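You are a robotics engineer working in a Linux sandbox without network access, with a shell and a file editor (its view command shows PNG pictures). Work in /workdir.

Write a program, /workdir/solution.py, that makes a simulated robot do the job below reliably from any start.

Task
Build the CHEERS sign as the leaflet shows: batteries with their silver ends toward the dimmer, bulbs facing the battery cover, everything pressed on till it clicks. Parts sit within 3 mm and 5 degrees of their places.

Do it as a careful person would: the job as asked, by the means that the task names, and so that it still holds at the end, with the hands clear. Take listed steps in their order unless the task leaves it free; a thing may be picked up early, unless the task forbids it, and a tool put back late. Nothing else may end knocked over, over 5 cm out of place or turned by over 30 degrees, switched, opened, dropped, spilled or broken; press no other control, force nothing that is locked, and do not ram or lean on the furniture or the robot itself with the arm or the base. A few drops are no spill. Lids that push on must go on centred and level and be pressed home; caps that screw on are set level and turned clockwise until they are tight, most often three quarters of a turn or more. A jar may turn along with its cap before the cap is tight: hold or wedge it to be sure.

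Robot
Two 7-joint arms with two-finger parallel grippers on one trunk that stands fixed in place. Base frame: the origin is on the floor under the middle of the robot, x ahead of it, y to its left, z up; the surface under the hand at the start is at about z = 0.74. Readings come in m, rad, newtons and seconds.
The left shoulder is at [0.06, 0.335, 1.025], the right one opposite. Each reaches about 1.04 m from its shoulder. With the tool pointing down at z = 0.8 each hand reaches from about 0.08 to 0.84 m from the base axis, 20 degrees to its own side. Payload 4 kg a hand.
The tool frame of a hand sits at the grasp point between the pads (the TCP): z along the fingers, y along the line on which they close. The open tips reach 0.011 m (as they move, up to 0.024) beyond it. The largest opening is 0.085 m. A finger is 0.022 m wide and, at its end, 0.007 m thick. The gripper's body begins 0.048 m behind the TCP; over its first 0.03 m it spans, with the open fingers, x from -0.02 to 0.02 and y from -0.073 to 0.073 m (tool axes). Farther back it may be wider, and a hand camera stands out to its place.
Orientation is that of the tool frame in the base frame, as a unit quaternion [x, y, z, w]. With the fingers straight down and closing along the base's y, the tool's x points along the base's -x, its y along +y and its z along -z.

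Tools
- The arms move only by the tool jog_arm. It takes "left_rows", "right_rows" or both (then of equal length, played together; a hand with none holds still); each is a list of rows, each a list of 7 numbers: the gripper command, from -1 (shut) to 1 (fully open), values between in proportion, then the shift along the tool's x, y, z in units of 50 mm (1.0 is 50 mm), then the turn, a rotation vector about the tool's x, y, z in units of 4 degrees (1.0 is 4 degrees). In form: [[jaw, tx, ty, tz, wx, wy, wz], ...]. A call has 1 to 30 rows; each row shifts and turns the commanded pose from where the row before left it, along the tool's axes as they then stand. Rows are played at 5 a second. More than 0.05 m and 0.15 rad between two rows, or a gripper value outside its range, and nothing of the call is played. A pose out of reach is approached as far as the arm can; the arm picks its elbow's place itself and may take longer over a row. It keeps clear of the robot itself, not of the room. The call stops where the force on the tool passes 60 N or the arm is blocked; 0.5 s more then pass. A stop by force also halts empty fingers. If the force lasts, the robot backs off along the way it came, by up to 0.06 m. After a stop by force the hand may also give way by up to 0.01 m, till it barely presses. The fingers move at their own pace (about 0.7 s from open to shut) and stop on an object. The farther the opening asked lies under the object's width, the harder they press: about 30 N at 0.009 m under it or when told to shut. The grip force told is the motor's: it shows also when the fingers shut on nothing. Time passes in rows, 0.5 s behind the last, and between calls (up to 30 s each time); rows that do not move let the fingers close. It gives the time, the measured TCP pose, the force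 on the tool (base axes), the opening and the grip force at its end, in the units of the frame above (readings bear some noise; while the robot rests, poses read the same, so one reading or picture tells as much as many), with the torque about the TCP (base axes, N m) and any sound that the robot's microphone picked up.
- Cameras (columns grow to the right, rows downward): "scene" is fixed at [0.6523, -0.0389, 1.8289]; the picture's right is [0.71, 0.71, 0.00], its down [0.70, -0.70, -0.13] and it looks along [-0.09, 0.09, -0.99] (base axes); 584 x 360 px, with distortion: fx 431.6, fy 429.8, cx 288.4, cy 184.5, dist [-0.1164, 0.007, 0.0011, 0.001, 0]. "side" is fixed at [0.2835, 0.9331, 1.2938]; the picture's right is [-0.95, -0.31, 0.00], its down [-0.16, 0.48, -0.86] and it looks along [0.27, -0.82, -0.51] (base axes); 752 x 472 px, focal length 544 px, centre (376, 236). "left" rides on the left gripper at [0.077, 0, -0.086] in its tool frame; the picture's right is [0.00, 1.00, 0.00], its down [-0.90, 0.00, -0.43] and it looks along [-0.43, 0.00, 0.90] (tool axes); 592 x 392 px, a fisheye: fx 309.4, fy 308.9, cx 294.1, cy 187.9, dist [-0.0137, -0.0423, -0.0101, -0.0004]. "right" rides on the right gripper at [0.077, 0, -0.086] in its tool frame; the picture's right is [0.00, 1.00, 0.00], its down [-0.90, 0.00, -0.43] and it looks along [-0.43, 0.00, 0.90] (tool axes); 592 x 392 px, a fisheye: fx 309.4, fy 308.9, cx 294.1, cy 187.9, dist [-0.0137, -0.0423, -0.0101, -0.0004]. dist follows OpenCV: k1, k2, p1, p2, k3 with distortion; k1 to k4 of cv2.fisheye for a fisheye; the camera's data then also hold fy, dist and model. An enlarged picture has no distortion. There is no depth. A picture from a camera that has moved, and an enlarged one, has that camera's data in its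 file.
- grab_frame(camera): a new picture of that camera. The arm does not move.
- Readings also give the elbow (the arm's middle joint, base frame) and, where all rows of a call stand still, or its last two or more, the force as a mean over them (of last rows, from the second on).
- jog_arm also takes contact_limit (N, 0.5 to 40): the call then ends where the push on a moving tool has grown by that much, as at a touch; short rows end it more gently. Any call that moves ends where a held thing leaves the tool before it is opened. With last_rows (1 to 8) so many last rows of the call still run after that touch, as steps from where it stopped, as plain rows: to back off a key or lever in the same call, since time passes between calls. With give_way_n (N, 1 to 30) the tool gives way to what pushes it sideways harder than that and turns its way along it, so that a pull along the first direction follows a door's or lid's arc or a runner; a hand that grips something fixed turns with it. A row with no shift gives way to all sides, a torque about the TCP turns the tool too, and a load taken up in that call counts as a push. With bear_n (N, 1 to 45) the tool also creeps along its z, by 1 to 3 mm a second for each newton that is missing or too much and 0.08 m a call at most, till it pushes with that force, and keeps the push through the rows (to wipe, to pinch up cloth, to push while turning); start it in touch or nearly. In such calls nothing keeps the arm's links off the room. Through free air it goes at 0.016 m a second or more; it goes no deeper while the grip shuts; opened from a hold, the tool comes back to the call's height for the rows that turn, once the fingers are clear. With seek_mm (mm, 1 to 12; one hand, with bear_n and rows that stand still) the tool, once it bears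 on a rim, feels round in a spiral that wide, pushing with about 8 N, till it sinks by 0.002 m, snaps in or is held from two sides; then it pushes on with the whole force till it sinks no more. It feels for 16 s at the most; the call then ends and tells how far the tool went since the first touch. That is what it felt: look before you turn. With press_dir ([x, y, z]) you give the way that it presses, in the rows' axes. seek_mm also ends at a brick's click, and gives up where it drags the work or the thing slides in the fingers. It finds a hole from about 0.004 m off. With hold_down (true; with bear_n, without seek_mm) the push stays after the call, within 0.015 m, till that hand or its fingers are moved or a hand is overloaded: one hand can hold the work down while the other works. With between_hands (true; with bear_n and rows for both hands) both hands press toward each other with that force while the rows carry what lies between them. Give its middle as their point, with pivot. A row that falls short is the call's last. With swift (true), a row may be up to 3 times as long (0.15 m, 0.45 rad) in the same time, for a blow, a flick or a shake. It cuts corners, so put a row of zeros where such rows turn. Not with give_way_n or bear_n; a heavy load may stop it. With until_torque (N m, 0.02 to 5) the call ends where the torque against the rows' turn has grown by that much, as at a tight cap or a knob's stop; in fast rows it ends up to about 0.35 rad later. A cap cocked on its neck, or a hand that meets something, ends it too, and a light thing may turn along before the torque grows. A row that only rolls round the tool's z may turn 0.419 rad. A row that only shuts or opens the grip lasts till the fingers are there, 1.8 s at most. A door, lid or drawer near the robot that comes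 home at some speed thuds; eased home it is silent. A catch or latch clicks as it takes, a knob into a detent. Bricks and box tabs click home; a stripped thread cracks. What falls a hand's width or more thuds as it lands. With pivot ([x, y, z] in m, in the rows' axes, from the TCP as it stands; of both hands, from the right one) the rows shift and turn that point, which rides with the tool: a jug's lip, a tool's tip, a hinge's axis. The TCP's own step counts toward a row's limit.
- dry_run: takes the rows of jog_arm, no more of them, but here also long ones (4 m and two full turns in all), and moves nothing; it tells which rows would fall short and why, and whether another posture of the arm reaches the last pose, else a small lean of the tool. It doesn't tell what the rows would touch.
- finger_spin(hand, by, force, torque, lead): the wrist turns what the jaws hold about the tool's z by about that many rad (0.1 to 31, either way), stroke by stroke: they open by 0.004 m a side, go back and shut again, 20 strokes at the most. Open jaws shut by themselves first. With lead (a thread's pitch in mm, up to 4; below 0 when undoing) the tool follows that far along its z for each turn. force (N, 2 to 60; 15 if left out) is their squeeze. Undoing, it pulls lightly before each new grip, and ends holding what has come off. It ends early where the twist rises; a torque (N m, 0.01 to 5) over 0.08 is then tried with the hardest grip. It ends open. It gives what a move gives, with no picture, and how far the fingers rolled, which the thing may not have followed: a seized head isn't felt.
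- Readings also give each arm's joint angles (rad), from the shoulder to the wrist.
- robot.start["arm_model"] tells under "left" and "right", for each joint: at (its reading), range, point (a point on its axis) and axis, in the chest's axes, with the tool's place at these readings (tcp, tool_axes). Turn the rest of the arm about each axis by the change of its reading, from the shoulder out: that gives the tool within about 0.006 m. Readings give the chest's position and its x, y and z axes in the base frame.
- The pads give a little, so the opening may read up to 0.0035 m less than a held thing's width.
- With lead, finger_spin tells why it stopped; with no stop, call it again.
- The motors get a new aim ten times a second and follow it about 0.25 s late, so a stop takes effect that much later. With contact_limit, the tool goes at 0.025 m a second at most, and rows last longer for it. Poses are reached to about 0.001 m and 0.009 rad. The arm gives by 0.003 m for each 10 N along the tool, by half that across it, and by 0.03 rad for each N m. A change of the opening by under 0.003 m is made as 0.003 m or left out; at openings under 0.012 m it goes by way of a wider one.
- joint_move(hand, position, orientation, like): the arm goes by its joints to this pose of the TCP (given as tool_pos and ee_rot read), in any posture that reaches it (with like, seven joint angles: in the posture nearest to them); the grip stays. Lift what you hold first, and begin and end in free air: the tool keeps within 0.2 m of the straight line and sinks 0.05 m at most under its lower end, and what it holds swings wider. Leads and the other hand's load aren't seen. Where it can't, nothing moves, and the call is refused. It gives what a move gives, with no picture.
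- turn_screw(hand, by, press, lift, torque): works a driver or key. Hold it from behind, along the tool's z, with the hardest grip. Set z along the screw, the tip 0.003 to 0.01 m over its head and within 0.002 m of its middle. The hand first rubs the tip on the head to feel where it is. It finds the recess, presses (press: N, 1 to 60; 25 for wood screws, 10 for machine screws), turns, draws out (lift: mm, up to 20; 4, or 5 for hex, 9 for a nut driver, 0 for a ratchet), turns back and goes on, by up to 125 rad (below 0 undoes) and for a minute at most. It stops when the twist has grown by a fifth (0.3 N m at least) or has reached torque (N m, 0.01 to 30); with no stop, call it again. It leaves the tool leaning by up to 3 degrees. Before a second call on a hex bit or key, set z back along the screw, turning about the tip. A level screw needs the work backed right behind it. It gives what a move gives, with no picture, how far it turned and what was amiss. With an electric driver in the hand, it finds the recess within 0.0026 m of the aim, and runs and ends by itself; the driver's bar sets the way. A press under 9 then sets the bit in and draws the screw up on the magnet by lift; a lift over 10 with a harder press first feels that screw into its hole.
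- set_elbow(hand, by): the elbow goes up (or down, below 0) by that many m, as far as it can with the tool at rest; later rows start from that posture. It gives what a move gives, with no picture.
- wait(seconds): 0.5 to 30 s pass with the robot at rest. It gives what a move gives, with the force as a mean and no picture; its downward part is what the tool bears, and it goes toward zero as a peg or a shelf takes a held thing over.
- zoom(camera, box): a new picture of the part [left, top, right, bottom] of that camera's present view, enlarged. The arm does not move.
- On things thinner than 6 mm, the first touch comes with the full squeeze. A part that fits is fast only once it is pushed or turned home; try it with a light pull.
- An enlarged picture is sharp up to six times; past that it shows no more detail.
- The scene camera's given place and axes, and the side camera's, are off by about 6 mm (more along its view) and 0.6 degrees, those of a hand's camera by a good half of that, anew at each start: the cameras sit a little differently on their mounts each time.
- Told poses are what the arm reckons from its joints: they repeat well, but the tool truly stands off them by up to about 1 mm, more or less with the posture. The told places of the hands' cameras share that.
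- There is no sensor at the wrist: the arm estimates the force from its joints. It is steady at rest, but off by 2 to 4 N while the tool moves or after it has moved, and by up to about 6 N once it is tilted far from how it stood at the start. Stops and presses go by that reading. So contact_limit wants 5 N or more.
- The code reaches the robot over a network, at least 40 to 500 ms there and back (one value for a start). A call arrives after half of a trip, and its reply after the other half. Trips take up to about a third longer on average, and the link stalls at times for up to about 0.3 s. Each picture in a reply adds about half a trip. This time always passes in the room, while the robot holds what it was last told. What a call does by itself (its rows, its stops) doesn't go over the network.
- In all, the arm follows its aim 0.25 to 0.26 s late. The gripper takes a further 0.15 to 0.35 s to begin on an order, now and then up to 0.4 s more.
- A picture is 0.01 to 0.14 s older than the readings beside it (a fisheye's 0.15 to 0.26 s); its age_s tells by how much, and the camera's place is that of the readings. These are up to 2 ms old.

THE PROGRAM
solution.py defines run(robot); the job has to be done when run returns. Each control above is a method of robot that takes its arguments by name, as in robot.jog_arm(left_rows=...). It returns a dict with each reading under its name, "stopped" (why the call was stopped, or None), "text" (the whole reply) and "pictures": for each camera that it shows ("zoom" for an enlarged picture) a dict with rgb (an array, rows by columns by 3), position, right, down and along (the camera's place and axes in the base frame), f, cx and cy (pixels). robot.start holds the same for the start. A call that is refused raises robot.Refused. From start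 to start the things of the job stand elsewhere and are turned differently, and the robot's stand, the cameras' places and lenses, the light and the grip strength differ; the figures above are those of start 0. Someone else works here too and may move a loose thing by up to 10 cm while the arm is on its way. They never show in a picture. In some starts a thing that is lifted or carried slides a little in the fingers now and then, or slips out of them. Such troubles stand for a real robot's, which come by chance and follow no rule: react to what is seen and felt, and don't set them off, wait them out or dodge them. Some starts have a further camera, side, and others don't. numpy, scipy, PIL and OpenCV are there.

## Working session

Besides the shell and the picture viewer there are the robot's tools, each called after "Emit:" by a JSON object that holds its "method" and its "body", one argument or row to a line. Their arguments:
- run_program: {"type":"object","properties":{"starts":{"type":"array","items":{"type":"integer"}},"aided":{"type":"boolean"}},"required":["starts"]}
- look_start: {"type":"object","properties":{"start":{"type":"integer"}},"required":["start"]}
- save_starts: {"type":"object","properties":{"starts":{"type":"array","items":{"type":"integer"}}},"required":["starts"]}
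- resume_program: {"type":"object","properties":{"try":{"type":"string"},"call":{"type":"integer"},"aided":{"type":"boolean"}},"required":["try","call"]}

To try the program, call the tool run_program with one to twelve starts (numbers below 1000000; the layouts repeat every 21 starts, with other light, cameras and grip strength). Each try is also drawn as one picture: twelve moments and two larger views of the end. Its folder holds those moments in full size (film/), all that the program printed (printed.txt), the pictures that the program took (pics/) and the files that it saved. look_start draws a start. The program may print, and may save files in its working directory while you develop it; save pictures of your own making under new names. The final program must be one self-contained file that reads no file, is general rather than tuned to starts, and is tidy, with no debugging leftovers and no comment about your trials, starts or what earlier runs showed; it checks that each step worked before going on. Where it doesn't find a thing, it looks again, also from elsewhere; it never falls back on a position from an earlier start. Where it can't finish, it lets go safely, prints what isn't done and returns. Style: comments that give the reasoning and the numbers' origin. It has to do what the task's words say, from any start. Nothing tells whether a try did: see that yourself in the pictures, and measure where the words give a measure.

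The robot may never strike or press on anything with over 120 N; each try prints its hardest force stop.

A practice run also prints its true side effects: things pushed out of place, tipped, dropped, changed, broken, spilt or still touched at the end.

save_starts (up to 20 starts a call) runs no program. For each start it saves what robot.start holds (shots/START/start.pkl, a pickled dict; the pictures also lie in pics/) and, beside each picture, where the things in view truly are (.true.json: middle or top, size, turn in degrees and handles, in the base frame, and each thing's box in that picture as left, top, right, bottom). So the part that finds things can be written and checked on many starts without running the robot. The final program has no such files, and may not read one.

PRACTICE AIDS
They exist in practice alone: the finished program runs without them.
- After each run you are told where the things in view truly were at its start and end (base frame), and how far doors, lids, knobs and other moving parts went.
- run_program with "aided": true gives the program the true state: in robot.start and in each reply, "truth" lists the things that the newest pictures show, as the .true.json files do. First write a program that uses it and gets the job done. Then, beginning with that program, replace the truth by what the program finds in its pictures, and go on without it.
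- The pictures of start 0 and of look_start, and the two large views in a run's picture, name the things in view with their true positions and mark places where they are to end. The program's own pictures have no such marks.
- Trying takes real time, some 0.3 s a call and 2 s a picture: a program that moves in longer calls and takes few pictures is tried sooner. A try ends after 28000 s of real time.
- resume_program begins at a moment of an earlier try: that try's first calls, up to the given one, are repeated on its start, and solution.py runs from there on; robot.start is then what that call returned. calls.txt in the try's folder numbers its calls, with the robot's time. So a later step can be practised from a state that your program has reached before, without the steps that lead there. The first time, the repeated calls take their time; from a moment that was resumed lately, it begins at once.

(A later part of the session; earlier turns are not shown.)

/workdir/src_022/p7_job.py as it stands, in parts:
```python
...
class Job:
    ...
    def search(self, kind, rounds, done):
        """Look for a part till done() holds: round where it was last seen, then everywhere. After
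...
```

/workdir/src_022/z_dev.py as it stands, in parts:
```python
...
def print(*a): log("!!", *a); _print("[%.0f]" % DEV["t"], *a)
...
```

```bash
cd /workdir && cat src/p1_geometry.py src/p2_shapes.py src/z_dev.py; cat lg.py
```

```text
import itertools
import re
from collections import Counter
from contextlib import contextmanager, suppress
from dataclasses import dataclass, replace
from functools import lru_cache

import cv2
import numpy as np
from scipy.spatial.transform import Rotation

# ------------------------------------------------------------------------------------------
# Poses. Lengths are in mm throughout, and a pose is a 4 x 4 matrix.
# ------------------------------------------------------------------------------------------

TABLE_Z = 740.0   # from the task; the base's height is measured again in the pictures
inv = np.linalg.inv


def shift(x=0.0, y=0.0, z=0.0):
    pose = np.eye(4)
    pose[:3, 3] = x, y, z
    return pose


def spin(axis, angle):
    """Rotation matrices about one coordinate axis, for an array of angles in rad."""
    i, j = (axis + 1) % 3, (axis + 2) % 3
    matrix = np.zeros(np.shape(angle) + (3, 3))
    matrix[..., axis, axis] = 1
    matrix[..., i, i] = matrix[..., j, j] = np.cos(angle)
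    matrix[..., j, i] = np.sin(angle)
    matrix[..., i, j] = -np.sin(angle)
    return matrix


def turn(axis, degrees):
    pose = np.eye(4)
    pose[:3, :3] = spin("xyz".index(axis), np.radians(degrees))
    return pose


def twist(step):
    """The pose for three shifts in mm and a rotation vector in degrees."""
    pose = shift(*step[:3])
    pose[:3, :3] = Rotation.from_rotvec(step[3:], degrees=True).as_matrix()
    return pose


def untwist(pose):
    return np.r_[pose[:3, 3], Rotation.from_matrix(pose[:3, :3]).as_rotvec(degrees=True)]


def carry(pose, points):
    """Points moved by one pose, or by each of a stack of poses."""
    return points @ np.swapaxes(pose[..., :3, :3], -1, -2) + pose[..., None, :3, 3]


def raised(pose, height):
    return shift(z=height) @ pose


def norm(vectors):
    return np.linalg.norm(vectors, axis=-1)


def angle(first, second):
    """Degrees between two unit vectors."""
    return np.degrees(np.arccos(np.clip(np.dot(first, second), -1, 1)))


def slant(tool):
    """Degrees between straight down and a tool's fingers, or a camera's line of sight."""
    return angle(tool[:3, 2], (0, 0, -1))


def heading(vector):
    return np.degrees(np.arctan2(vector[1], vector[0]))


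DOWN = turn("y", 180)   # fingers straight down, closing along y, camera on the -x side


# ------------------------------------------------------------------------------------------
# The kit and the gripper. A shape is a list of convex solids (colour, corner points), listed
# from low z to high z. All sizes were measured in calibrated close-ups.
# ------------------------------------------------------------------------------------------

TABLE, YELLOW, GREEN, BLUE, BLACK, BROWN, CREAM, GREY, TAN, BRASS, UNKNOWN = range(11)


def block(xs, ys, zs):
    return np.array(list(itertools.product(xs, ys, zs)), float)


def bevelled(xs, ys, zs, bevel):
    inner = [(low + bevel, high - bevel) for low, high in (xs, ys, zs)]
    return np.vstack([block(xs, *inner[1:]), block(inner[0], ys, inner[2]), block(*inner[:2], zs)])


def arc(x, y, radius, first, last, steps):
    angles = np.radians(np.linspace(first, last, steps + 1))
    return list(zip(x + radius * np.cos(angles), y + radius * np.sin(angles)))


def prism(outline, axis, ends):
    return np.vstack([np.insert(np.array(outline, float), axis, end, axis=1) for end in ends])


def rod(axis, middle, radius, ends, steps=24):
    return prism(arc(*middle, radius, 0, 360, steps)[1:], axis, ends)


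def skin(xs, ys, zs, spacing):
    """Points all over the faces of a box, for collision tests."""
    axes = [np.linspace(a, b, int(np.ceil(abs(b - a) / spacing)) + 1) for a, b in (xs, ys, zs)]
    points = np.stack(np.meshgrid(*axes), -1).reshape(-1, 3)
    return points[((points == points.min(0)) | (points == points.max(0))).any(1)]


BODY = (-8.2, 8.2)   # a figure's front and back


def strokes(paths):
    """A letter's body: mitred strokes, 12 wide, along paths of (x, z)."""
    solids = []
    for path in map(np.array, paths):
        along = np.diff(path, axis=0) / norm(np.diff(path, axis=0))[:, None]
        across = np.vstack([along[0], along, along[-1]]) @ [[0, 1], [-1, 0]]
        mitre = across[:-1] + across[1:]
        mitre *= 12 / norm(mitre)[:, None] ** 2
        for i in range(len(path) - 1):
            quad = np.vstack([path[i:i + 2] + mitre[i:i + 2], path[i:i + 2] - mitre[i:i + 2]])
            solids.append((YELLOW, prism(quad, 1, BODY)))
    return solids


# A figure stands on its foot at z = 0 and has its bulbs on the -y face.
FOOT = [(BLACK, bevelled((-23.5, 23.5), (-11.5, 11.5), (0, 14), 0.3))]
LEAVES = ((-12, 44), (12, 44), (0, 62))
STROKES = {
    "C": [[(20, 70), *arc(-3, 57, 13, 90, 180, 3), *arc(-3, 33, 13, 180, 270, 3), (20, 20)]],
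    "H": [[(-16, 14), (-16, 76)], [(16, 14), (16, 76)], [(-16, 45), (16, 45)]],
    "E": [[(20, 70), (-15, 70), (-15, 20), (20, 20)], [(-15, 45), (14, 45)]],
    "R": [[(-16, 14), (-16, 70), *arc(2, 57, 13, 90, -90, 5), (-16, 44)], [(2, 44), (16, 22), (16, 14)]],
    "S": [[(19, 70), *arc(-3, 57.5, 12.5, 90, 270, 5), *arc(3, 32.5, 12.5, 90, -90, 5), (-19, 20)]],
}
FIGURES = {
    **{letter: strokes(paths) for letter, paths in STROKES.items()},
    "shamrock": [(GREEN, block((-4.5, 4.5), BODY, (14, 54))),
                 (GREEN, block((-7, 7), BODY, (42, 55))),
                 *[(GREEN, rod(1, leaf, 10.5, BODY, 16)) for leaf in LEAVES]],
}

# The base: x runs toward the dimmer, y from the battery holders to the figures' sockets.
BASE_TOP = 26.0
SOCKETS = [(54 * (i - 3.5), 27) for i in range(8)]
HOLDERS = [(-43 + 58 * i, -24) for i in (-1, 0, 1)]
DIMMER = (130, -24)


def base_solids():
    solids = [(BROWN, bevelled((-225, 225), (-50, 50), (0, BASE_TOP), 1.0)),
              (BRASS, rod(2, DIMMER, 20.1, (26, 26.05), 48))]
    for x, y in SOCKETS:
        solids.append((BLACK, block((x - 24.5, x + 24.5), (y - 12.5, y + 12.5), (26, 26.05))))
        solids += [(UNKNOWN, rod(2, (x + side, y), 2.3, (26, 36), 6)) for side in (-9.5, 9.5)]
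    for x, y in HOLDERS:
        solids.append((BLACK, block((x - 29, x + 29), (y - 11.5, y + 11.5), (26, 30))))
        for end in (-1, 1):
            solids.append((BLACK, block((x + 26 * end, x + 29 * end), (y - 11.5, y + 11.5), (30, 45))))
            solids += [(BLACK, block((x + 14 * end, x + 26 * end), (y + 7.5 * side, y + 11 * side),
                                     (30, 41))) for side in (-1, 1)]
    return solids + [(UNKNOWN, rod(2, DIMMER, 3, (26, 37), 12))]


# The knob is cream all over, but only its faces that look up are lighter than the table.
KNOB = rod(2, (0, 0), 11.2, (0, 17.2))
KNOB_FACES = [KNOB[:24], KNOB[24:], *[KNOB[[i, (i + 1) % 24, i + 24, (i + 1) % 24 + 24]] for i in range(24)]]

SHAPES = {
    **{name: FOOT + body for name, body in FIGURES.items()},
    "battery": [(BLUE, rod(2, (0, 0), 7, (-24.7, 11))), (GREY, rod(2, (0, 0), 7, (11, 24)))],
    "cover": [(BLACK, bevelled((-92, 92), (-15.5, 15.5), (0, 23), 0.4))],
    "knob": [(GREY, KNOB), *[(CREAM, face) for face in KNOB_FACES]],
    "base": base_solids(),
    "rest": [(TAN, block((-125, 125), (-10.5, 10.5), (0, 6)))],
    # An A3 board that leans back by 27 degrees, in strips so that a relief can follow its slope.
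    "leaflet": [(UNKNOWN, carry(turn("x", -27), block((-212, 212), (-2, 6), strip)))
                for strip in itertools.pairwise([*range(0, 60, 10), *range(60, 301, 30)])],
}
CORNERS = {kind: np.vstack([points for _, points in solids]) for kind, solids in SHAPES.items()}
BOUNDS = {kind: np.c_[points.min(0), points.max(0)] for kind, points in CORNERS.items()}
LENGTHS = {kind: np.ptp(bounds, axis=1).max() for kind, bounds in BOUNDS.items()}


def lying(kind, *turns):
    """Poses in which a thing rests on the plane z = 0, with its middle over the origin."""
    poses = [pose @ shift(*-BOUNDS[kind].mean(1)) for pose in turns]
    return [raised(pose, -carry(pose, CORNERS[kind])[:, 2].min()) for pose in poses]


# A figure lies at 92 degrees, not 90, because its foot is thicker than its body.
UPRIGHT = np.eye(4)
RESTS = {
    **{kind: lying(kind, UPRIGHT, turn("x", 92), turn("x", -92), turn("y", 91), turn("y", -91))
       for kind in FIGURES},
    "battery": lying("battery", turn("y", 90)),
    "knob": lying("knob", UPRIGHT, turn("y", 90)),
    **{kind: lying(kind, UPRIGHT) for kind in ("cover", "base", "rest")},
}
# Degrees after which a thing that is turned about its z looks, and fits, the same again.
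SYMMETRY = {"knob": 15, "cover": 180, "rest": 180}
# Reversed like this, a thing looks much the same, but its silver end, hole or bulbs change sides.
REVERSALS = {"battery": shift(z=-13.7) @ turn("x", 180), "knob": shift(z=17.2) @ turn("y", 180),
             **{kind: turn("z", 180) for kind in FIGURES}}
# Points (x, z), about 2 apart, among which a figure's bulbs are.
BULB_LINES = {letter: [point for path in paths for a, b in zip(path, path[1:])
                       for point in np.linspace(a, b, int(norm(np.subtract(b, a)) / 2), endpoint=False)]
              for letter, paths in STROKES.items()}
BULB_LINES["shamrock"] = [(x + dx, z + dz) for x, z in LEAVES for dx in (-3, 0, 3) for dz in (-3, 0, 3)]


def attitudes(kind):
    """Turns that bring any side of a thing to the top, 22.5 degrees apart."""
    round_ = kind in ("battery", "knob")
    return [turn("y", tilt) @ turn("z", roll) for tilt in np.linspace(0, 180, 9) for roll in np.linspace(
        0, 360, 1 if round_ else 1 + int(15 * np.sin(np.radians(tilt))), endpoint=False)]


def twins(kind):
    return [turn("z", yaw) for yaw in range(0, 360, SYMMETRY.get(kind, 360))]


@dataclass(eq=False)
class Thing:
    kind: str
    pose: np.ndarray
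    seat: np.ndarray = None   # once it is fitted: its pose in the base's frame
    match: float = 1          # how well the last picture bore it out
    sided: float = 0          # how firmly pictures have told which way round it is
    examined: bool = False    # as it lies now, it has been measured from several sides
    askew: bool = False       # and was found to lean on something, or to lie on top of it

    @property
    def middle(self):
        return carry(self.pose, BOUNDS[self.kind].mean(1))[0]

    @property
    def bottom(self):
        return carry(self.pose, CORNERS[self.kind])[:, 2].min()


def fingertip(opening):
    """How far the tips reach past the TCP: the fingers swing on links 59.3 long."""
    return np.sqrt(59.3 ** 2 - (opening / 2 - 5) ** 2) - 35


def finger_boxes(opening, tip):
    """Pads and their backing, as (xs, ys, zs) in the tool's frame."""
    return [((-11, 11), (side * (opening / 2 + inner), side * (opening / 2 + outer)), zs)
            for side in (-1, 1)
            for inner, outer, zs in ((0, 7.5, (tip - 38, tip)), (7.5, 13.5, (tip - 45, tip - 6)))]


def hand_boxes(opening, tip):
    """The rest of the gripper: knuckles, palm, wrist, camera, and the boxes on the wrist."""
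    knuckles = [((-18, 18), (side * min(opening / 2, 22), side * (opening / 2 + 32)), (-95, tip - 42))
                for side in (-1, 1)]
    return knuckles + [((-20, 20), (-42, 42), (-95, -48)), ((-40, 40), (-40, 40), (-200, -92)),
                       ((63, 99), (-15, 15), (-118, -82)), ((-57, -35), (-16, 16), (-124, -84)),
                       ((35, 80), (-45, 45), (-165, -140))]




# ======================= development only =======================
import pickle, time, traceback, functools
np.set_printoptions(precision=1, suppress=True, linewidth=200)
DEV = {"n": 0, "t": 0, "truth": None, "job": None}
NAME={'battery':'battery','battery cover':'cover','dimmer knob':'knob','shamrock':'shamrock','sign base':'base','cell rest':'rest','leaflet':'leaflet'}
def desc(t):
    up = t.pose[2, :3]
    yaw = heading(t.pose[:3, 2] if t.kind == 'battery' else t.pose[:3, 0])
    return "%s %s yaw %.1f up %s" % (t.kind, t.middle, yaw, np.array2string(up, precision=2))
LOG = open("log.txt", "w"); _print = print
def log(*a): _print("[%6.1f]" % DEV["t"], *a, flush=True, file=LOG)
def print(*a): log("!!", *a); _print("[%.0f]" % DEV["t"], *a)
class Spy:
    def __init__(s, r): s.r = r; s.start = r.start; s.Refused = r.Refused
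    def __getattr__(s, name):
        f = getattr(s.r, name)
        def g(**kw):
            try: o = f(**kw)
            except s.Refused as e: log("      ~ refused", name, str(e)[:100]); raise
            DEV["t"] = o.get("time_s", DEV["t"])
            if name == "zoom": DEV["pic"] = o["pictures"]["zoom"]; DEV["truth"] = o.get("truth")
            extra = [l.replace("the force on the tool changed by as much as was asked","touch").replace("; the commanded pose now lies on the row's line, as far along as the tool got","")[:170] for l in o["text"].split("\n") if l and not l.startswith(("left_", "right_", "chest", "time_s", "left joints", "right joints")) and name != "zoom" and not l.startswith("truth")]
            if extra and name != "wait": log("      ~", name, {k: v for k, v in kw.items() if k in ("contact_limit", "bear_n", "seek_mm")}, " / ".join(extra))
            return o
        return g
def wrap(cls, name):
    def deco(h):
        f = getattr(cls, name)
        setattr(cls, name, lambda *a, **k: h(f, *a, **k))
    return deco
@wrap(Job, "picture")
def _(f, job, arm):
    v = f(job, arm); DEV["n"] += 1; v.n = DEV["n"]
    g = job.held
    ok, jpg = cv2.imencode(".png", DEV["pic"]["rgb"])
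    pickle.dump(dict(pic={**DEV["pic"], "rgb": None}, png=jpg, mount=arm.mount.pose, side=arm.side, tool=arm.pose, width=arm.width,
                     blinds=arm.solids(False) + job.planner.other(arm).solids(True), truth=DEV["truth"],
                     things=[(t.kind, t.pose, t.seat) for t in job.table.things],
                     held=g and (job.table.things.index(g.thing), g.grip, PINCHES[g.thing.kind][0].middle if g.pinch not in PINCHES[g.thing.kind] else g.pinch.middle)), open("v%03d.pkl" % v.n, "wb"))
    return v
@wrap(Table, "update")
def _(f, tb, v):
    before = {t: t.pose for t in tb.things}; t0 = time.process_time()
    f(tb, v)
    for t in before:
        if t not in tb.things: log("   v%d  - lost" % v.n, desc(t))
        elif t.seat is None and t.kind != 'base' and norm(t.middle - Thing(t.kind, before[t]).middle) > 3: log("   v%d  * moved" % v.n, desc(t), t.middle - Thing(t.kind, before[t]).middle)
    for t in tb.things:
        if t not in before: log("   v%d  + new" % v.n, desc(t), "%.2f %.2f" % v.judge(t, tb.things))
@wrap(Table, "follow_base")
def _(f, tb, v):
    b = tb.base.pose; r = f(tb, v); d = untwist(inv(b) @ tb.base.pose); j = v.judge(tb.base, tb.things)
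    if not r or norm(d[:2]) > 2.5 or (j[0] > 0.08 and j[1] < 0.7): log("   v%d  base" % v.n, r, d, "%.2f %.2f" % j)
    return r
@wrap(Job, "calibrate")
def _(f, job, arm):
    f(job, arm); log("calibrated", arm.side, np.array2string(untwist(inv(shift(77,0,-86)@turn('y',-25.45)@turn('z',90))@arm.mount.pose), precision=2), desc(job.table.base))
@wrap(Job, "find_leaflet")
def _(f, job):
    f(job); t = job.table.things[-1]; log("leaflet", t.pose[:3, 3], heading(t.pose[:3, 0]))
@wrap(Job, "measure_grip")
def _(f, job, v):
    g = job.held; m = np.array(g.pinch.middle, float); a = g.grip
    f(job, v)
    log("   v%d  grip" % v.n, carry(g.grip, m)[0], "d", carry(g.grip, m)[0] - carry(a, m)[0], untwist(g.grip @ inv(a))[3:], "%.2f %.2f" % v.judge(g.thing, job.table.things), "w %.1f" % g.arm.width, "" if g.trusted else "UNTRUSTED")
@wrap(Job, "take")
def _(f, job, g):
    log("TAKE", g.arm.side, desc(g.thing), "pinch", PINCHES[g.thing.kind].index(g.pinch), "slant %.0f lean %.0f open %.0f" % (slant(g.tool), np.degrees(np.arcsin(g.tool[2, 1])), g.opening))
    f(job, g)
@wrap(Job, "set_down")
def _(f, job, m):
    log(" PUT", desc(Thing(m.grasp.thing.kind, m.target))); f(job, m)
@wrap(Job, "fit")
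def _(f, job, m, seat):
    log(" FIT", m.grasp.thing.kind); f(job, m, seat)
@wrap(Job, "lower")
def _(f, job, arm, goal, *a):
    r = f(job, arm, goal, *a); log("      lower h %.1f" % r, arm.clicked, "err", (arm.pose - goal)[:2, 3], untwist(arm.pose @ inv(goal))[3:]); DEV["goal"] = goal; return r
@wrap(Arm, "press")
def _(f, arm, force, **k):
    r = f(arm, force, **k); log("      press", force, k, arm.clicked, (arm.pose - DEV["goal"])[:3, 3]); return r
@wrap(Job, "confirm")
def _(f, job, t, arm):
    n = DEV["n"]; f(job, t, arm); log("   confirmed", t.kind, "after", DEV["n"] - n)
    truth(t)
@wrap(Job, "identify")
def _(f, job, t):
    log("IDENTIFY", desc(t)); f(job, t)
@wrap(Job, "search")
def _(f, job, k, r, d):
    log("SEARCH", k, r); x = f(job, k, r, d); log("   search ->", x); return x
@wrap(Job, "examine")
def _(f, job, k, p):
    log("EXAMINE", k, p, "from v%d" % (DEV["n"] + 1)); f(job, k, p)
    for t in job.table.loose():
        if t.examined and norm(t.middle - p) < 90:
            log("   ->", desc(t), "%.2f" % t.match, "askew", t.askew); truth(t)
def truth(t):
    if DEV["truth"]:
        T = DEV["truth"]; T = T["things"] if isinstance(T, dict) else T
        T = [x for x in T if (NAME.get(x["name"]) or x["name"][0].upper()) == t.kind]
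        if T: c = min(T, key=lambda x: norm(np.array(x["centre"]) * 1000 - t.middle)); log("   truth", c["name"], c["centre"], c["yaw"], c.get("tilt"), "mine", t.middle, "%.0f" % angle(t.pose[:3, 2], (0, 0, 1)))
_run = run
def run(robot):
    try: _run(Spy(robot))
    except Exception: traceback.print_exc(file=__import__("sys").stdout)
    print("END pictures", DEV["n"])
import sys,re,glob
# compact log: python lg.py RUN [t0 t1] [all]
for d in sorted(glob.glob(f'runs/{sys.argv[1]}*')):
    print('==',d); t0,t1=(float(sys.argv[2]),float(sys.argv[3])) if len(sys.argv)>3 else (0,1e9)
    for l in open(d+'/log.txt'):
        m=re.match(r'\[\s*([\d.]+)\]',l)
        if not m or not t0<=float(m[1])<=t1: continue
        if 'all' not in sys.argv:
            if re.search(r'confirmed \w+ after 1$|truth|touch$|heard: snap$|FIT|calibrated|leaflet \[',l.strip()): continue
            m=re.search(r'lower h (\S+) \w+ err \[\s*(\S+)\s+(\S+?)\s*\]',l)
            if m and abs(float(m[2]))<1.6 and abs(float(m[3]))<1.6 and float(m[1])<6.5: continue
            m=re.search(r'press 25 \{\} True \[\s*(\S+)\s+(\S+)',l)
            if m and abs(float(m[1]))<2 and abs(float(m[2]))<2: continue
            m=re.search(r'grip .* d \[(.*?)\] \[(.*?)\] (\S+) (\S+)',l)
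            if m and max(abs(float(x)) for x in m[1].split())<1.6 and max(abs(float(x)) for x in m[2].split())<2.5 and float(m[4])>.55: continue
            m=re.search(r'base True \[(.*?)\] (\S+) (\S+)',l)
            if m and max(abs(float(x)) for x in m[1].split())<4.5 and float(m[3])>.58: continue
            m=re.search(r'\+ new .* (\S+)$',l)
            if m and float(m[1])>.8 and int(re.search(r'v(\d+)',l)[1])<=16: continue
            if 'short' in sys.argv and (re.search(r'TAKE .* pinch [01] slant \d+ lean -?0 open (28|45|36|61|32)',l) or 'PUT' in l): continue
        l=re.sub(r' +',' ',l.strip()).replace('up [ 0. 1. -0.03]','down').replace('up [-0. 1. -0.03]','down').replace('up [0. 0. 1.]','std').replace('up [-1. 0. 0.]','').replace('up [-1. 0. -0.]','')
        print(l[:170])
```

```bash
cd /workdir && for d in runs/022_*; do echo == $d; awk '/FIT/{f=1} f&&/FIT|lower h|press|heard|~/{print} /confirmed/{f=0}' $d/log.txt | sed 's/  */ /g' | awk '/FIT knob/{f=1} /FIT [^k]/{f=0} f' | cut -c1-200; done
```

```text
== runs/022_start47
[ 405.7] FIT knob
[ 415.2] lower h 0.4 False err [-0.4 -0. ] [0.3 0.2 0.3]
[ 420.1] ~ jog_arm {'contact_limit': 6} stopped in row 9 (left hand): touch
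[ 420.1] lower h 2.3 False err [-0.6 0.4] [ 0.4 -0.4 -0.1]
[ 422.7] ~ jog_arm {'bear_n': 25} heard: snap
[ 422.7] press 25 {} True [-0.1 0.1 -1.7]
== runs/022_start50
[ 505.1] FIT knob
[ 515.2] lower h 0.7 False err [-0.3 0.3] [-0.1 -0.3 -0.1]
[ 519.8] ~ jog_arm {'contact_limit': 6} stopped in row 8 (left hand): touch
[ 519.8] lower h 8.0 False err [-0.2 0.5] [ 0.4 0.1 -0. ]
[ 528.9] ~ jog_arm {'bear_n': 25, 'seek_mm': 3} the left tool went since the first touch: [-0.0056, 0.0006, -0.0013] / heard: snap / stopped in row 10 (left hand): it sank and bears again, or is held 
[ 528.9] press 25 {'seek_mm': 3} True [-5.5 1.2 0. ]
[ 531.5] press 25 {} True [-5.4 0.5 -2.9]
== runs/022_start53
[ 366.3] FIT knob
[ 375.9] lower h 1.7 False err [ 0.4 -0.4] [-0.2 0.4 -0.2]
[ 380.6] lower h 1.4 False err [-0.4 -0.3] [0.1 0. 0.3]
[ 383.2] ~ jog_arm {'bear_n': 25} heard: snap
[ 383.2] press 25 {} True [-0.5 0.2 -4.2]
== runs/022_start55
[ 568.0] FIT knob
[ 579.2] lower h 0.4 False err [ 0.2 -0. ] [-0.2 0.1 0.1]
[ 585.1] lower h 0.4 False err [-0.1 0.1] [ 0.1 -0.5 0. ]
[ 588.0] press 25 {} False [ 0.5 0.2 -2.8]
[ 594.6] lower h 1.1 False err [ 0.4 -0.2] [-0.2 -0.1 0.1]
[ 602.9] ~ jog_arm {'bear_n': 25, 'seek_mm': 4} the right tool went since the first touch: [-0.0036, -0.001, -0.0009] / heard: snap / stopped in row 10 (right hand): it sank and bears again, or is hel
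[ 602.9] press 25 {'seek_mm': 4} True [-3.4 -1.1 -2.7]
[ 605.8] ~ jog_arm {'bear_n': 30} heard: pop
[ 605.8] press 30 {} True [-3.4 -1.1 -2.8]
== runs/022_start63
[ 494.9] FIT knob
[ 504.7] lower h 0.1 False err [0.1 0.1] [-0.1 -0.2 -0.4]
[ 509.5] ~ jog_arm {'contact_limit': 6} stopped in row 8 (left hand): touch
[ 509.5] lower h 7.4 False err [-1. -0.2] [ 0. -0.1 0.1]
[ 512.2] ~ jog_arm {'bear_n': 25} heard: snap
[ 512.2] press 25 {} True [-0.2 0.2 -3. ]
== runs/022_start64
[ 392.8] FIT knob
[ 402.7] lower h 0.5 False err [-0.1 0.6] [ 0. 0. -0.1]
[ 407.7] ~ jog_arm {'contact_limit': 6} stopped in row 8 (left hand): touch
[ 407.7] lower h 1.7 False err [-0.6 0.3] [-0. 0.2 0.2]
[ 410.4] ~ jog_arm {'bear_n': 25} heard: snap
[ 410.4] press 25 {} True [-0.2 0.3 -1.4]
== runs/022_start74
[ 399.5] FIT knob
[ 410.1] lower h -0.0 False err [-0.2 0.5] [0. 0. 0.5]
[ 415.5] ~ jog_arm {'contact_limit': 6} stopped in row 8 (left hand): touch
[ 415.5] lower h 1.3 False err [ 0. -0.5] [ 0. 0. -0.2]
[ 418.2] ~ jog_arm {'bear_n': 25} heard: snap
[ 418.2] press 25 {} True [ 0. -0.5 -0.1]
== runs/022_start75
[ 452.1] FIT knob
[ 463.1] lower h 0.0 False err [-0.2 -0. ] [ 0.1 0.1 -0.2]
[ 468.6] lower h 1.7 False err [0.1 0.4] [ 0.2 -0. -0.2]
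[ 471.4] ~ jog_arm {'bear_n': 25} heard: snap
[ 471.4] press 25 {} True [ 0.3 1.5 -2.7]
== runs/022_start76
[ 491.3] FIT knob
[ 501.8] lower h 0.1 False err [-0.1 0.4] [-0. 0.3 0.2]
[ 506.3] lower h 1.5 False err [0.2 0.2] [ 0. -0.2 -0.4]
[ 508.9] ~ jog_arm {'bear_n': 25} heard: snap
[ 508.9] press 25 {} True [0.1 0.1 0.4]
== runs/022_start78
[ 382.3] FIT knob
[ 392.7] lower h -0.6 False err [-0.4 -1. ] [-0.3 0.1 0.1]
[ 397.4] ~ jog_arm {'contact_limit': 6} stopped in row 8 (right hand): touch
[ 397.4] lower h 1.9 False err [-0.4 0.2] [ 0.2 -0.1 0.1]
[ 399.9] ~ jog_arm {'bear_n': 25} heard: snap
[ 399.9] press 25 {} True [-0.3 0.8 -1.6]
== runs/022_start79
[ 403.3] FIT knob
[ 414.0] lower h -0.3 False err [0.5 0.5] [0.1 0.1 0. ]
[ 418.8] ~ jog_arm {'contact_limit': 6} stopped in row 7 (left hand): touch
[ 418.8] lower h 7.9 False err [-0.6 0.1] [ 0.1 -0.2 -0. ]
[ 421.6] ~ jog_arm {'bear_n': 25} heard: snap
[ 421.6] press 25 {} True [ 0.1 0.2 -2.6]
== runs/022_start95
[ 393.6] FIT knob
[ 402.9] lower h 0.1 False err [-0.2 -0.6] [-0.2 0.2 0.1]
[ 407.0] ~ jog_arm {'contact_limit': 6} stopped in row 7 (left hand): touch
[ 407.0] lower h 7.7 False err [-0.4 -0.3] [-0. 0.1 -0.1]
[ 409.6] ~ jog_arm {'bear_n': 25} heard: snap
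[ 409.6] press 25 {} True [-0.2 0.5 -3. ]
```

```bash
cd /workdir && grep -h "press" runs/02[12]_*/log.txt | grep -v "~" | sed 's/  */ /g' | awk '{print $4,$5,$6,$7,$8}' | sed 's/\[.*//' | sort | uniq -c | sort -rn | head; python - <<'E'
import re,glob,collections
H=collections.defaultdict(list)
for f in sorted(glob.glob('runs/02[012]_*/log.txt')):
    kind=None; last=None
    for l in open(f):
        m=re.search(r' FIT (\w+)',l)
        if m: kind=m[1] if m[1] in('battery','cover','knob') else 'fig'; first=True
        m=re.search(r'lower h (\S+) (\w+)',l)
        if m: last=(float(m[1]),m[2])
        if re.search(r'   press ',l) and first:
            first=False; H[kind].append((round(last[0]),last[1][0]))
for k,v in H.items(): print(k,sorted(collections.Counter(v).items()))
E
```

```text
    204 25 {} True 
     99 {} True 
     53 {} False 
     18 {'seek_mm': 4} False 
     17 {'seek_mm': 5} False 
     10 {'seek_mm': 3} True 
      5 25 {'seek_mm': 3} True 
      3 {'seek_mm': 3} False 
      2 25 {} False 
      2 25 {'seek_mm': 3} False 
battery [((3, 'F'), 3), ((4, 'F'), 59), ((5, 'F'), 31), ((6, 'F'), 4), ((8, 'F'), 7), ((9, 'F'), 2), ((10, 'F'), 1), ((12, 'F'), 1)]
cover [((0, 'F'), 8), ((1, 'F'), 12), ((2, 'F'), 15), ((3, 'F'), 1)]
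knob [((0, 'F'), 1), ((1, 'F'), 12), ((2, 'F'), 17), ((7, 'F'), 1), ((8, 'F'), 4), ((9, 'F'), 1), ((16, 'F'), 1)]
fig [((0, 'F'), 5), ((1, 'F'), 115), ((2, 'F'), 140), ((3, 'F'), 6), ((6, 'F'), 1), ((7, 'F'), 4), ((8, 'F'), 2), ((9, 'F'), 4), ((10, 'F'), 12), ((11, 'F'), 2), ((12, 'F'), 1)]
```

```bash
cd /workdir && grep -oh "heard: [^/]*" runs/*/log.txt | sed 's/ *$//' | sort | uniq -c; cat src/p4_table.py
```

```text
      1 heard: pop
    872 heard: snap
     15 heard: thud
def centroid(blob):
    return np.argwhere(blob).mean(0)[::-1]


def crossing(rays):
    """The point that is nearest to some rays, each given by its origin and its direction."""
    across = [np.eye(3) - np.outer(along, along) / (along @ along) for _, along in rays]
    return np.linalg.lstsq(sum(across), sum(part @ origin for part, (origin, _) in zip(across, rays)))[0]


def shared_marks(first, second):
    """The places of the printed marks that two views both show."""
    sift = cv2.SIFT_create(3000)
    (marks_1, looks_1), (marks_2, looks_2) = (
        sift.detectAndCompute(np.clip(180 * view.rgb.mean(2), 0, 255).astype(np.uint8),
                              (~view.blind).astype(np.uint8)) for view in (first, second))
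    if min(len(marks_1), len(marks_2)) < 2:
        return
    eyes = np.array([view.camera[:3, 3] for view in (first, second)])
    for match, runner_up in cv2.BFMatcher().knnMatch(looks_1, looks_2, k=2):
        if match.distance < 0.8 * runner_up.distance:
            rays = np.array([first.ray(marks_1[match.queryIdx].pt), second.ray(marks_2[match.trainIdx].pt)])
            lengths = np.linalg.lstsq(np.c_[rays[0], -rays[1]], eyes[1] - eyes[0])[0]
            ends = eyes + lengths[:, None] * rays
            if norm(ends[0] - ends[1]) < 3:
                yield ends.mean(0)


def sighted_leaflet(views, base):
    """The leaflet, from its print as seen in a row of views; None if it isn't seen."""
    points = [point - base.pose[:3, 3] for pair in itertools.pairwise(views) for point in shared_marks(*pair)]
    # It stands behind the base, and is the only thing there that is higher than the parts.
    x, y, z = np.reshape(points, (-1, 3)).T
    foot = x - z * np.tan(np.radians(27))
    keep = (z > 35) & (z < 280) & (foot > 120) & (foot < 450) & (abs(y) < 400)
    for tolerance in (50, 25, 12):
        if keep.sum() < 12:
            return None
        line = np.polyfit(y[keep], foot[keep], 1)
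        keep &= abs(np.polyval(line, y) - foot) < tolerance
    level = y + line[0] * z * np.tan(np.radians(27))
    middle = np.percentile(level[keep], (1, 99)).mean()
    return Thing("leaflet", shift(*base.pose[:2, 3], TABLE_Z) @ shift(np.polyval(line, middle), middle)
                 @ turn("z", -90 - np.degrees(np.arctan(line[0]))))


class Table:
    """What is known about the things on the table. Every picture brings it up to date."""

    # The least and greatest area, in mm2, of a blob that is followed up: from about a third of
    # the thing's own, to several things in a heap. Large cream blobs are just light on the table.
    AREAS = {TAN: (1500, 9000), YELLOW: (400, 15000), GREEN: (350, 6000), BLUE: (180, 2500),
             BLACK: (2200, 16000), CREAM: (130, 700)}
    # Matches as View.judge() gives them: a right pose scores about 0.9, a wrong one under 0.5.
    SURE, LIKELY = 0.8, 0.6

    def __init__(self, kinds):
        self.wanted = Counter(kinds)   # the parts that are still to be fitted
        self.things = []
        self.base = None
        self.carried = None   # the thing that is in a hand
        self.last_seen = {}   # for each kind, where one went missing
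        self.puzzles = []     # colour and place of each blob that nothing explains well

    def loose(self, kind=None):
        return [thing for thing in self.things if thing.kind in PINCHES and thing.seat is None
                and kind in (None, thing.kind)]

    def lacking(self):
        """The kinds of which fewer are known than are still wanted."""
        return self.wanted - Counter(thing.kind for thing in self.loose() if thing.match > self.LIKELY)

    def forget(self, thing):
        self.things.remove(thing)
        self.last_seen[thing.kind] = thing.middle

    def fix(self, thing, seat):
        """From now on a part rides with the base. The batteries vanish under their cover."""
        thing.seat, thing.match = seat, 1
        self.wanted[thing.kind] -= 1
        if thing.kind == "cover":
            self.things = [other for other in self.things if other.kind != "battery"]
        self.carry_fitted()

    def carry_fitted(self):
        for thing in self.things:
            if thing.seat is not None:
                thing.pose = self.base.pose @ thing.seat

    def find_base(self, view):
        """Take the base from a view that shows all of it. Returns whether it was there."""
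        for blob in self.blobs(view, view.colours == BROWN, (8000, 70000), whole=False)[:3]:
            evidence = np.where(view.blind, UNKNOWN, view.colours).astype(np.uint8)
            _, base = best_matches(view, evidence, blob, {"base": RESTS["base"]})[0]
            scene = [base] + [replace(thing, pose=base.pose @ thing.seat)
                              for thing in self.things if thing.seat is not None]
            for spans in ((15, 10, 6), (5, 3, 2)):
                base.pose = base.pose @ shift(view.lengthwise_error(base, [base], 70))
                adjust([view], scene, [Freedom(base, shift(*base.middle), (30, 30, 5, 0, 0, 10))], spans)
            in_sight, match = view.judge(base, scene)
            if in_sight > 0.7 and match > self.LIKELY:
                if self.base is None:
                    self.base = base
                    self.things.append(base)
                self.base.pose = raised(base.pose, TABLE_Z - base.pose[2, 3])
                self.carry_fitted()
                return True
        return False

    def follow_base(self, view):
        """Measure the base again where it shows. Returns False if it has gone from its place."""
        grazing = slant(view.camera) > 50   # its varnish then mirrors the room
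        if grazing or view.distance(self.base) > 600 or view.judge(self.base, self.things)[0] < 0.08:
            return True
        before = self.base.pose
        self.base.pose = before @ shift(view.lengthwise_error(self.base, self.things, 26))   # half a socket
        self.carry_fitted()
        adjust([view], self.things, [sliding(self.base, 4, 1)], (9, 5, 3, 1.5, 1))
        in_sight, match = view.judge(self.base, self.things)
        if match < self.LIKELY:
            self.base.pose = before
        self.carry_fitted()
        return match > 0.5 or in_sight < 0.12

    def update(self, view):
        """Measure the loose things in sight, forget those that have gone, and add new ones."""
        doubted = []
        for thing in sorted(self.things, key=view.distance):
            if (thing.kind not in COLOURS or thing.seat is not None or thing is self.carried
                    or not self.well_placed(view, thing.middle) or view.judge(thing, self.things)[0] < 0.7):
                continue
            pose, match = thing.pose, thing.match
            self.measure(view, thing, (6, 16))
            if thing.match < self.LIKELY:
                thing.pose = pose
                if view.presence(thing, self.things) < 0.3:
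                    self.forget(thing)
                    continue
            if not view.shows_whole(thing):
                thing.match = max(thing.match, match)
            elif thing.match < self.SURE:
                self.things.remove(thing)
                doubted.append(thing)
        known, counts = len(self.things), self.wanted + Counter(["rest"])
        for colour, kinds in SOUGHT.items():
            kinds = [kind for kind in kinds if counts[kind]]
            # Light and shade can mimic the knob and the cover, so they are sought only while in doubt.
            if kinds and not (colour in (CREAM, BLACK) and any(it.match > 0.75 for it in self.loose(*kinds))):
                self.discover(view, colour, kinds)
        # What fits poorly is kept, as something is there, unless a thing that fits clearly better has
        # been found in its place, in a view that can tell the two apart.
        newcomers = self.things[known:]
        for thing in doubted:
            rivals = [new for new in newcomers if new in self.things
                      and norm(new.middle - thing.middle) < 0.6 * min(LENGTHS[new.kind], LENGTHS[thing.kind])]
            firm = thing.sided and thing.match > self.LIKELY
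            if not any(new.match > thing.match + 0.05 and (new.sided or not firm) for new in rivals):
                self.things = [other for other in self.things if other not in rivals] + [thing]
        # A doubtful thing that is one more than the kit has is a mistake.
        for thing in sorted(self.things, key=lambda thing: -thing.match):
            if thing.kind in COLOURS and thing.seat is None:
                counts[thing.kind] -= 1
                if counts[thing.kind] < 0 and thing.match < 0.72 and thing is not self.carried:
                    self.things.remove(thing)
        self.rename()

    def rename(self):
        """Letters that don't lie flat look much alike, so one too many is then one that is missing."""
        for thing in reversed(self.loose()):
            missing = [kind for kind in self.lacking() if COLOURS[kind] == COLOURS[thing.kind] == YELLOW]
            if (missing and len(self.loose(thing.kind)) > self.wanted[thing.kind]
                    and abs(thing.pose[2, 1]) < 0.9 and thing is not self.carried):
                thing.kind, thing.sided = missing[0], 0

    @staticmethod
    def well_placed(view, point):
        """Near enough, and seen steeply enough, to tell a part by its outline."""
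        line = view.camera[:3, 3] - point
        return norm(line) < 600 and line[2] > (0.45 if norm(line) < 280 else 0.6) * norm(line)

    def measure(self, view, thing, reaches=(6,)):
        """Fit a thing to a view, seeking its edges within each of the reaches (in mm) till it fits
        well. One picture tells heights and slopes badly, so the thing is taken to lie flat on what
        is under it, till several views show otherwise."""
        on_base = not thing.askew and self.settle(view, thing)
        start, fits = thing.pose, []
        for reach in reaches:
            thing.pose = start
            spans = [span for span in (16, 10, 6, 3, 1.5, 1) if span <= reach]
            adjust([view], self.things, [sliding(thing)], spans)
            fits.append((view.judge(thing, self.things)[1], thing.pose))
            if fits[0][0] > self.SURE:
                break
        thing.match, thing.pose = max(fits, key=lambda fit: fit[0])
        # Little is flat on the base, and a knob on its side looks alike whichever way it points.
        if on_base or thing.kind == "knob" and abs(thing.pose[2, 2]) < 0.5:
            thing.match = min(thing.match, 0.7)
        if thing.match > self.LIKELY:
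            self.tell_side(view, thing)

    @staticmethod
    def tell_side(view, thing):
        """The views vote on which way round a thing is; the nearer one is, the more it counts."""
        thing.sided += view.right_way_round(thing) * (200 / view.distance(thing)) ** 2
        if thing.sided < 0:
            thing.pose, thing.sided = thing.pose @ REVERSALS[thing.kind], -thing.sided

    def support(self, thing):
        """The height of what a thing is over: the table, the cell rest or the base."""
        for height, kind in ((BASE_TOP, "base"), (BOUNDS["rest"][2, 1], "rest")):
            for other in self.things:
                if other.kind == kind and thing.kind != "rest":
                    points = carry(inv(other.pose) @ thing.pose, thing_skin(thing.kind))
                    if (abs(points[:, :2]) < BOUNDS[kind][:2, 1] - 3).all(1).mean() > 0.12:
                        return height
        return 0

    def settle(self, view, thing):
        """Move a thing onto its support along the line of sight, so that it keeps its place in the
        picture. Returns whether that is the base."""
        line, floor = view.camera[:3, 3] - thing.middle, self.support(thing)
        thing.pose = shift(*line * (TABLE_Z + floor - thing.bottom) / line[2]) @ thing.pose
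        return floor == BASE_TOP

    def blobs(self, view, mask, areas, whole=True):
        """Patches of a mask that lie on the table, the largest first."""
        _, labels, stats, centres = cv2.connectedComponentsWithStats(opened(mask, 3).astype(np.uint8))
        found = []
        for label in 1 + np.argsort(-stats[1:, cv2.CC_STAT_AREA]):
            spot = view.ground(centres[label], TABLE_Z + 12)
            stretch = norm(view.ray(centres[label])) ** 3   # of areas toward the picture's edge
            scale = norm(spot - view.camera[:3, 3]) / view.focal
            area = stats[label, cv2.CC_STAT_AREA] * scale ** 2 / stretch
            if areas[0] < area < areas[1] and (self.base is None or self.covers(spot)):
                blob = labels == label
                if not whole or self.well_placed(view, spot) and not (blob & view.fringe).any():
                    found.append(blob)
        return found

    def covers(self, point):
        """The table's top reaches about 350 before the base and 660 to each side. What stands
        more than 380 behind it is out of reach, and no part of the kit."""
        x, y = point[:2] - self.base.pose[:2, 3]
        return -340 < x < 380 and abs(y) < 640

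    def evidence(self, view, colour):
        """The picture's colours, with UNKNOWN wherever the known things account for them. Only the
        base and the rest are so dull that black or cream on them means anything."""
        drawn, owners = view.drawing(self.things)
        beneath = [i for i, thing in enumerate(self.things)
                   if thing.kind in ("base", "rest") or colour not in (BLACK, CREAM)]
        covered = (np.isin(owners, beneath) & ~grown(np.isin(drawn, (colour, BRASS, UNKNOWN)), 3)
                   & ~LOOKALIKES[drawn, view.colours] | (drawn == BROWN) & (view.colours == BLACK))
        return np.where(grown(owners != 255, 2) & ~covered, UNKNOWN, view.colours).astype(np.uint8)

    def discover(self, view, colour, kinds):
        """Add the things of some kinds that explain a colour's blobs, the largest blob first."""
        tried, rests = np.zeros_like(view.blind), {kind: RESTS[kind] for kind in kinds}
        for _ in range(12):
            evidence = self.evidence(view, colour)
            blobs = self.blobs(view, (evidence == colour) & ~tried, self.AREAS[colour])
            if not blobs:
                return
            best, best_merit = None, 0
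            for score, thing in best_matches(view, evidence, blobs[0], rests)[:5]:
                if score > best_merit:
                    self.things.append(thing)
                    self.measure(view, thing)
                    in_sight = view.judge(thing, self.things)[0]
                    self.things.remove(thing)
                    if in_sight > 0.6 and thing.match > self.LIKELY and score * thing.match > best_merit:
                        best, best_merit = thing, score * thing.match
            if best:
                self.things.append(best)
            else:
                tried |= blobs[0]
            if not best or best.match < self.SURE:
                self.puzzles.append((colour, view.ground(centroid(blobs[0]), TABLE_Z + BASE_TOP)))

    def reconstruct(self, views, kind, place):
        """Make out a thing in any pose at all, from views of a place from different sides."""
        colour = COLOURS[kind]
        areas = np.multiply(self.AREAS[colour], (0.4, 2))
        doubted = [thing for thing in self.loose() if COLOURS[thing.kind] == colour
                   and thing.match < self.SURE and norm(thing.middle - place) < 50]
        self.things = [thing for thing in self.things if thing not in doubted]
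        sightings = []
        for view in views:
            evidence = self.evidence(view, colour)
            blobs = self.blobs(view, evidence == colour, areas, whole=False)
            blobs = [blob for blob in blobs if norm(view.ground(centroid(blob), place[2]) - place) < 70]
            if blobs:
                sightings.append((view, evidence, blobs[0]))
        candidates = list(doubted)
        if len(sightings) > 1:
            middle = crossing([(view.camera[:3, 3], view.ray(centroid(blob))) for view, _, blob in sightings])
            level = shift(z=np.clip(middle[2] - TABLE_Z, 7, 100))
            poses = {kind: [level @ pose @ shift(*-BOUNDS[kind].mean(1)) for pose in attitudes(kind)]}
            for sighting in sorted(sightings, key=lambda sighting: -sighting[2].sum())[:2]:
                candidates += [thing for _, thing in best_matches(*sighting, poses, 16)[:8]]
        for thing in candidates:
            scene = self.things + [thing]
            freedom = Freedom(thing, shift(*thing.middle), (8, 8, 8, 15, 15, 15))
            adjust(views, scene, [freedom], (9, 6, 4, 2, 1.5))
            shares, matches = np.transpose([view.judge(thing, scene) for view in views])
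            thing.match = shares @ matches / max(shares.sum(), 1.2)
        best = max(candidates, key=lambda thing: thing.match, default=None)
        if best and best.match > self.LIKELY:
            self.things.append(best)
            for view in views:
                self.tell_side(view, best)
            self.lay_flat(best)
        for thing in self.loose(kind):
            thing.examined |= norm(thing.middle - place) < 50 or thing is best

    def lay_flat(self, thing):
        """Within 3 mm at its ends, or 5 degrees, of lying flat, a thing does lie flat."""
        thing.askew, tolerance = True, max(5, np.degrees(6 / LENGTHS[thing.kind]))
        for rest, twin in itertools.product(RESTS[thing.kind], twins(thing.kind)):
            up = (thing.pose @ twin)[2, :3]
            if angle(up, rest[2, :3]) < tolerance and thing.bottom < TABLE_Z + 3:
                yaw = untwist(thing.pose @ twin @ inv(rest))[5]
                thing.pose, thing.askew = shift(*thing.middle[:2], TABLE_Z) @ turn("z", yaw) @ rest, False
                return
```

```bash
cd /workdir && python - <<'E'
import re,glob,collections
out=collections.Counter()
for f in sorted(glob.glob('runs/01[5-9]_*/log.txt')+glob.glob('runs/02[012]_*/log.txt')):
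    kind=None; seq=[]
    def flush():
        if kind and (len(seq)>3): out[(kind,' '.join(seq[1:]))]+=1
    for l in open(f):
        m=re.search(r' FIT (\w+)',l)
        if m: flush(); kind=m[1] if m[1] in('battery','cover','knob') else 'fig'; seq=[]
        if re.search(r'TAKE| PUT|!!',l): flush(); kind=None; seq=[]
        m=re.search(r'lower h (\S+) (\w+)',l)
        if m: seq.append('L%d'%round(float(m[1])))
        m=re.search(r'   press .*?(\{.*\}) (\w+) \[(.*)\]',l)
        if m: seq.append(('S' if 'seek' in m[1] else 'P')+m[2][0]+'%d'%round(float(m[3].split()[2])))
    flush()
for k,v in sorted(out.items()): print(v,k)
E
```

```text
2 ('battery', 'L15 L15 L15')
1 ('battery', 'L15 L15 L5 ST-1 PT-1')
1 ('cover', 'L17 L2 ST-1 PT-1')
1 ('cover', 'L18 L18 L18')
1 ('cover', 'L19 L19 L19')
1 ('fig', 'L-1 PF-11 L0 SF-9 PF-11 L0 SF-12 PF-14')
1 ('fig', 'L1 PF-1 L0 SF0 PF-1 L0 SF0 PF-11')
1 ('fig', 'L1 PF-1 L1 SF0 PF0 L1 SF0 PF-10')
1 ('fig', 'L1 PF-1 L1 SF0 PF0 L1 SF0 PF-12')
1 ('fig', 'L1 PF-1 L1 SF0 PF0 L1 SF0 PF-15')
1 ('fig', 'L1 PF-1 L1 SF1 PF-1 L1 SF0 PF-14')
1 ('fig', 'L1 PF0 L1 SF1 PF-1 L0 SF0 PF-14')
1 ('fig', 'L1 PF0 L1 SF1 PF0 L1 SF0 PF-12')
1 ('fig', 'L1 PF0 L1 SF1 PF0 L1 SF0 PF-14')
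1 ('fig', 'L1 PF0 L2 SF1 PF-1 L1 SF0 PF-11')
1 ('fig', 'L1 PF0 L2 SF1 PF-1 L1 SF0 PF-8')
1 ('fig', 'L10 SF0 PF-1 L2 SF0 PF-1 L1 SF0 PF-10')
1 ('fig', 'L10 SF0 PF0 L1 SF1 PF-1 L1 SF1 PF-9')
1 ('fig', 'L10 SF1 PT-1')
2 ('fig', 'L10 SF1 PT0')
1 ('fig', 'L10 SF2 L11 SF2 L11 SF2')
1 ('fig', 'L10 SF2 PT0')
1 ('fig', 'L10 SF3 PF2 L3 SF2 PF1 L1 SF2 PF0')
1 ('fig', 'L10 ST0 PT-1')
15 ('fig', 'L10 ST0 PT0')
1 ('fig', 'L11 SF2 L11 SF2 L11 ST0')
1 ('fig', 'L11 ST0 PT0')
1 ('fig', 'L11 ST1 PT0')
1 ('fig', 'L11 ST1 PT1')
1 ('fig', 'L12 ST1 PT1')
1 ('fig', 'L12 ST2 PT2')
1 ('fig', 'L2 PF0 L0 SF1 PF-1 L0 SF2 PF-5')
1 ('fig', 'L2 PF0 L1 SF0 PF0 L0 SF2 PF-7')
1 ('fig', 'L2 PF0 L1 SF0 PF0 L1 SF0 PF-12')
1 ('fig', 'L2 PF0 L1 SF1 PF-1 L0 SF0 PF-12')
1 ('fig', 'L2 PF0 L1 SF1 PF-1 L0 SF0 PF-13')
1 ('fig', 'L2 PF0 L1 SF1 PF-1 L0 SF0 PF-8')
1 ('fig', 'L2 PF0 L2 SF1 PF-1 L0 SF1 PF-1')
1 ('fig', 'L2 PF0 L2 SF1 PF0 L1 SF0 PF-12')
1 ('fig', 'L2 PF0 L2 SF1 PF0 L1 SF0 PF-8')
1 ('fig', 'L2 PF0 L2 SF1 PF0 L1 SF2 PF-6')
1 ('fig', 'L2 PF0 L2 SF1 PF0 L2 SF1 PF-7')
1 ('fig', 'L2 PF0 L2 SF2 PF-1 L0 SF0 PF-10')
1 ('fig', 'L2 PF1 L2 SF1 L2 SF2')
1 ('fig', 'L33 L33 L33')
1 ('fig', 'L40 L15 SF6 PF6 L6 SF6 PF5')
1 ('fig', 'L6 PF6 L6 SF-4 PF-4')
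1 ('fig', 'L7 PF6 L5 SF-3 PT-4')
1 ('fig', 'L7 PF6 L6 SF-4 PF-4 L1 SF-2 PF-6')
1 ('fig', 'L7 PF7 L7 SF-4 PF-4 L3 SF-3 PF-8')
1 ('fig', 'L7 PF7 L7 SF-4 PF-4 L4 SF-2 PF-7')
1 ('fig', 'L7 ST-2 PT-3')
1 ('fig', 'L8 ST-2 PT-2')
1 ('fig', 'L8 ST0 PT0')
1 ('fig', 'L9 SF8 L9 SF9 L8 SF8')
1 ('fig', 'L9 ST-1 PT-1')
3 ('fig', 'L9 ST0 PT0')
1 ('knob', 'L0 PF-3 L1 ST-3 PT-3')
1 ('knob', 'L10 SF6 PF5 L7 SF-2 PF-2 L7 SF-2 PF-2')
1 ('knob', 'L11 SF5 PF-1 L3 SF-2 PF-2 L2 SF-2 PF-2')
1 ('knob', 'L16 SF2 PF-2 L0 SF-2 PF-3 L0 SF-3 PF-3')
1 ('knob', 'L7 PF-1 L4 SF-2 PF-7 L3 SF-6 PF-7')
1 ('knob', 'L8 ST-1 PT-3')
1 ('knob', 'L8 ST0 PT-1')
1 ('knob', 'L8 ST0 PT-3')
1 ('knob', 'L9 ST-3 PT-3')
2 ('knob', 'L9 ST0 PT0')
```

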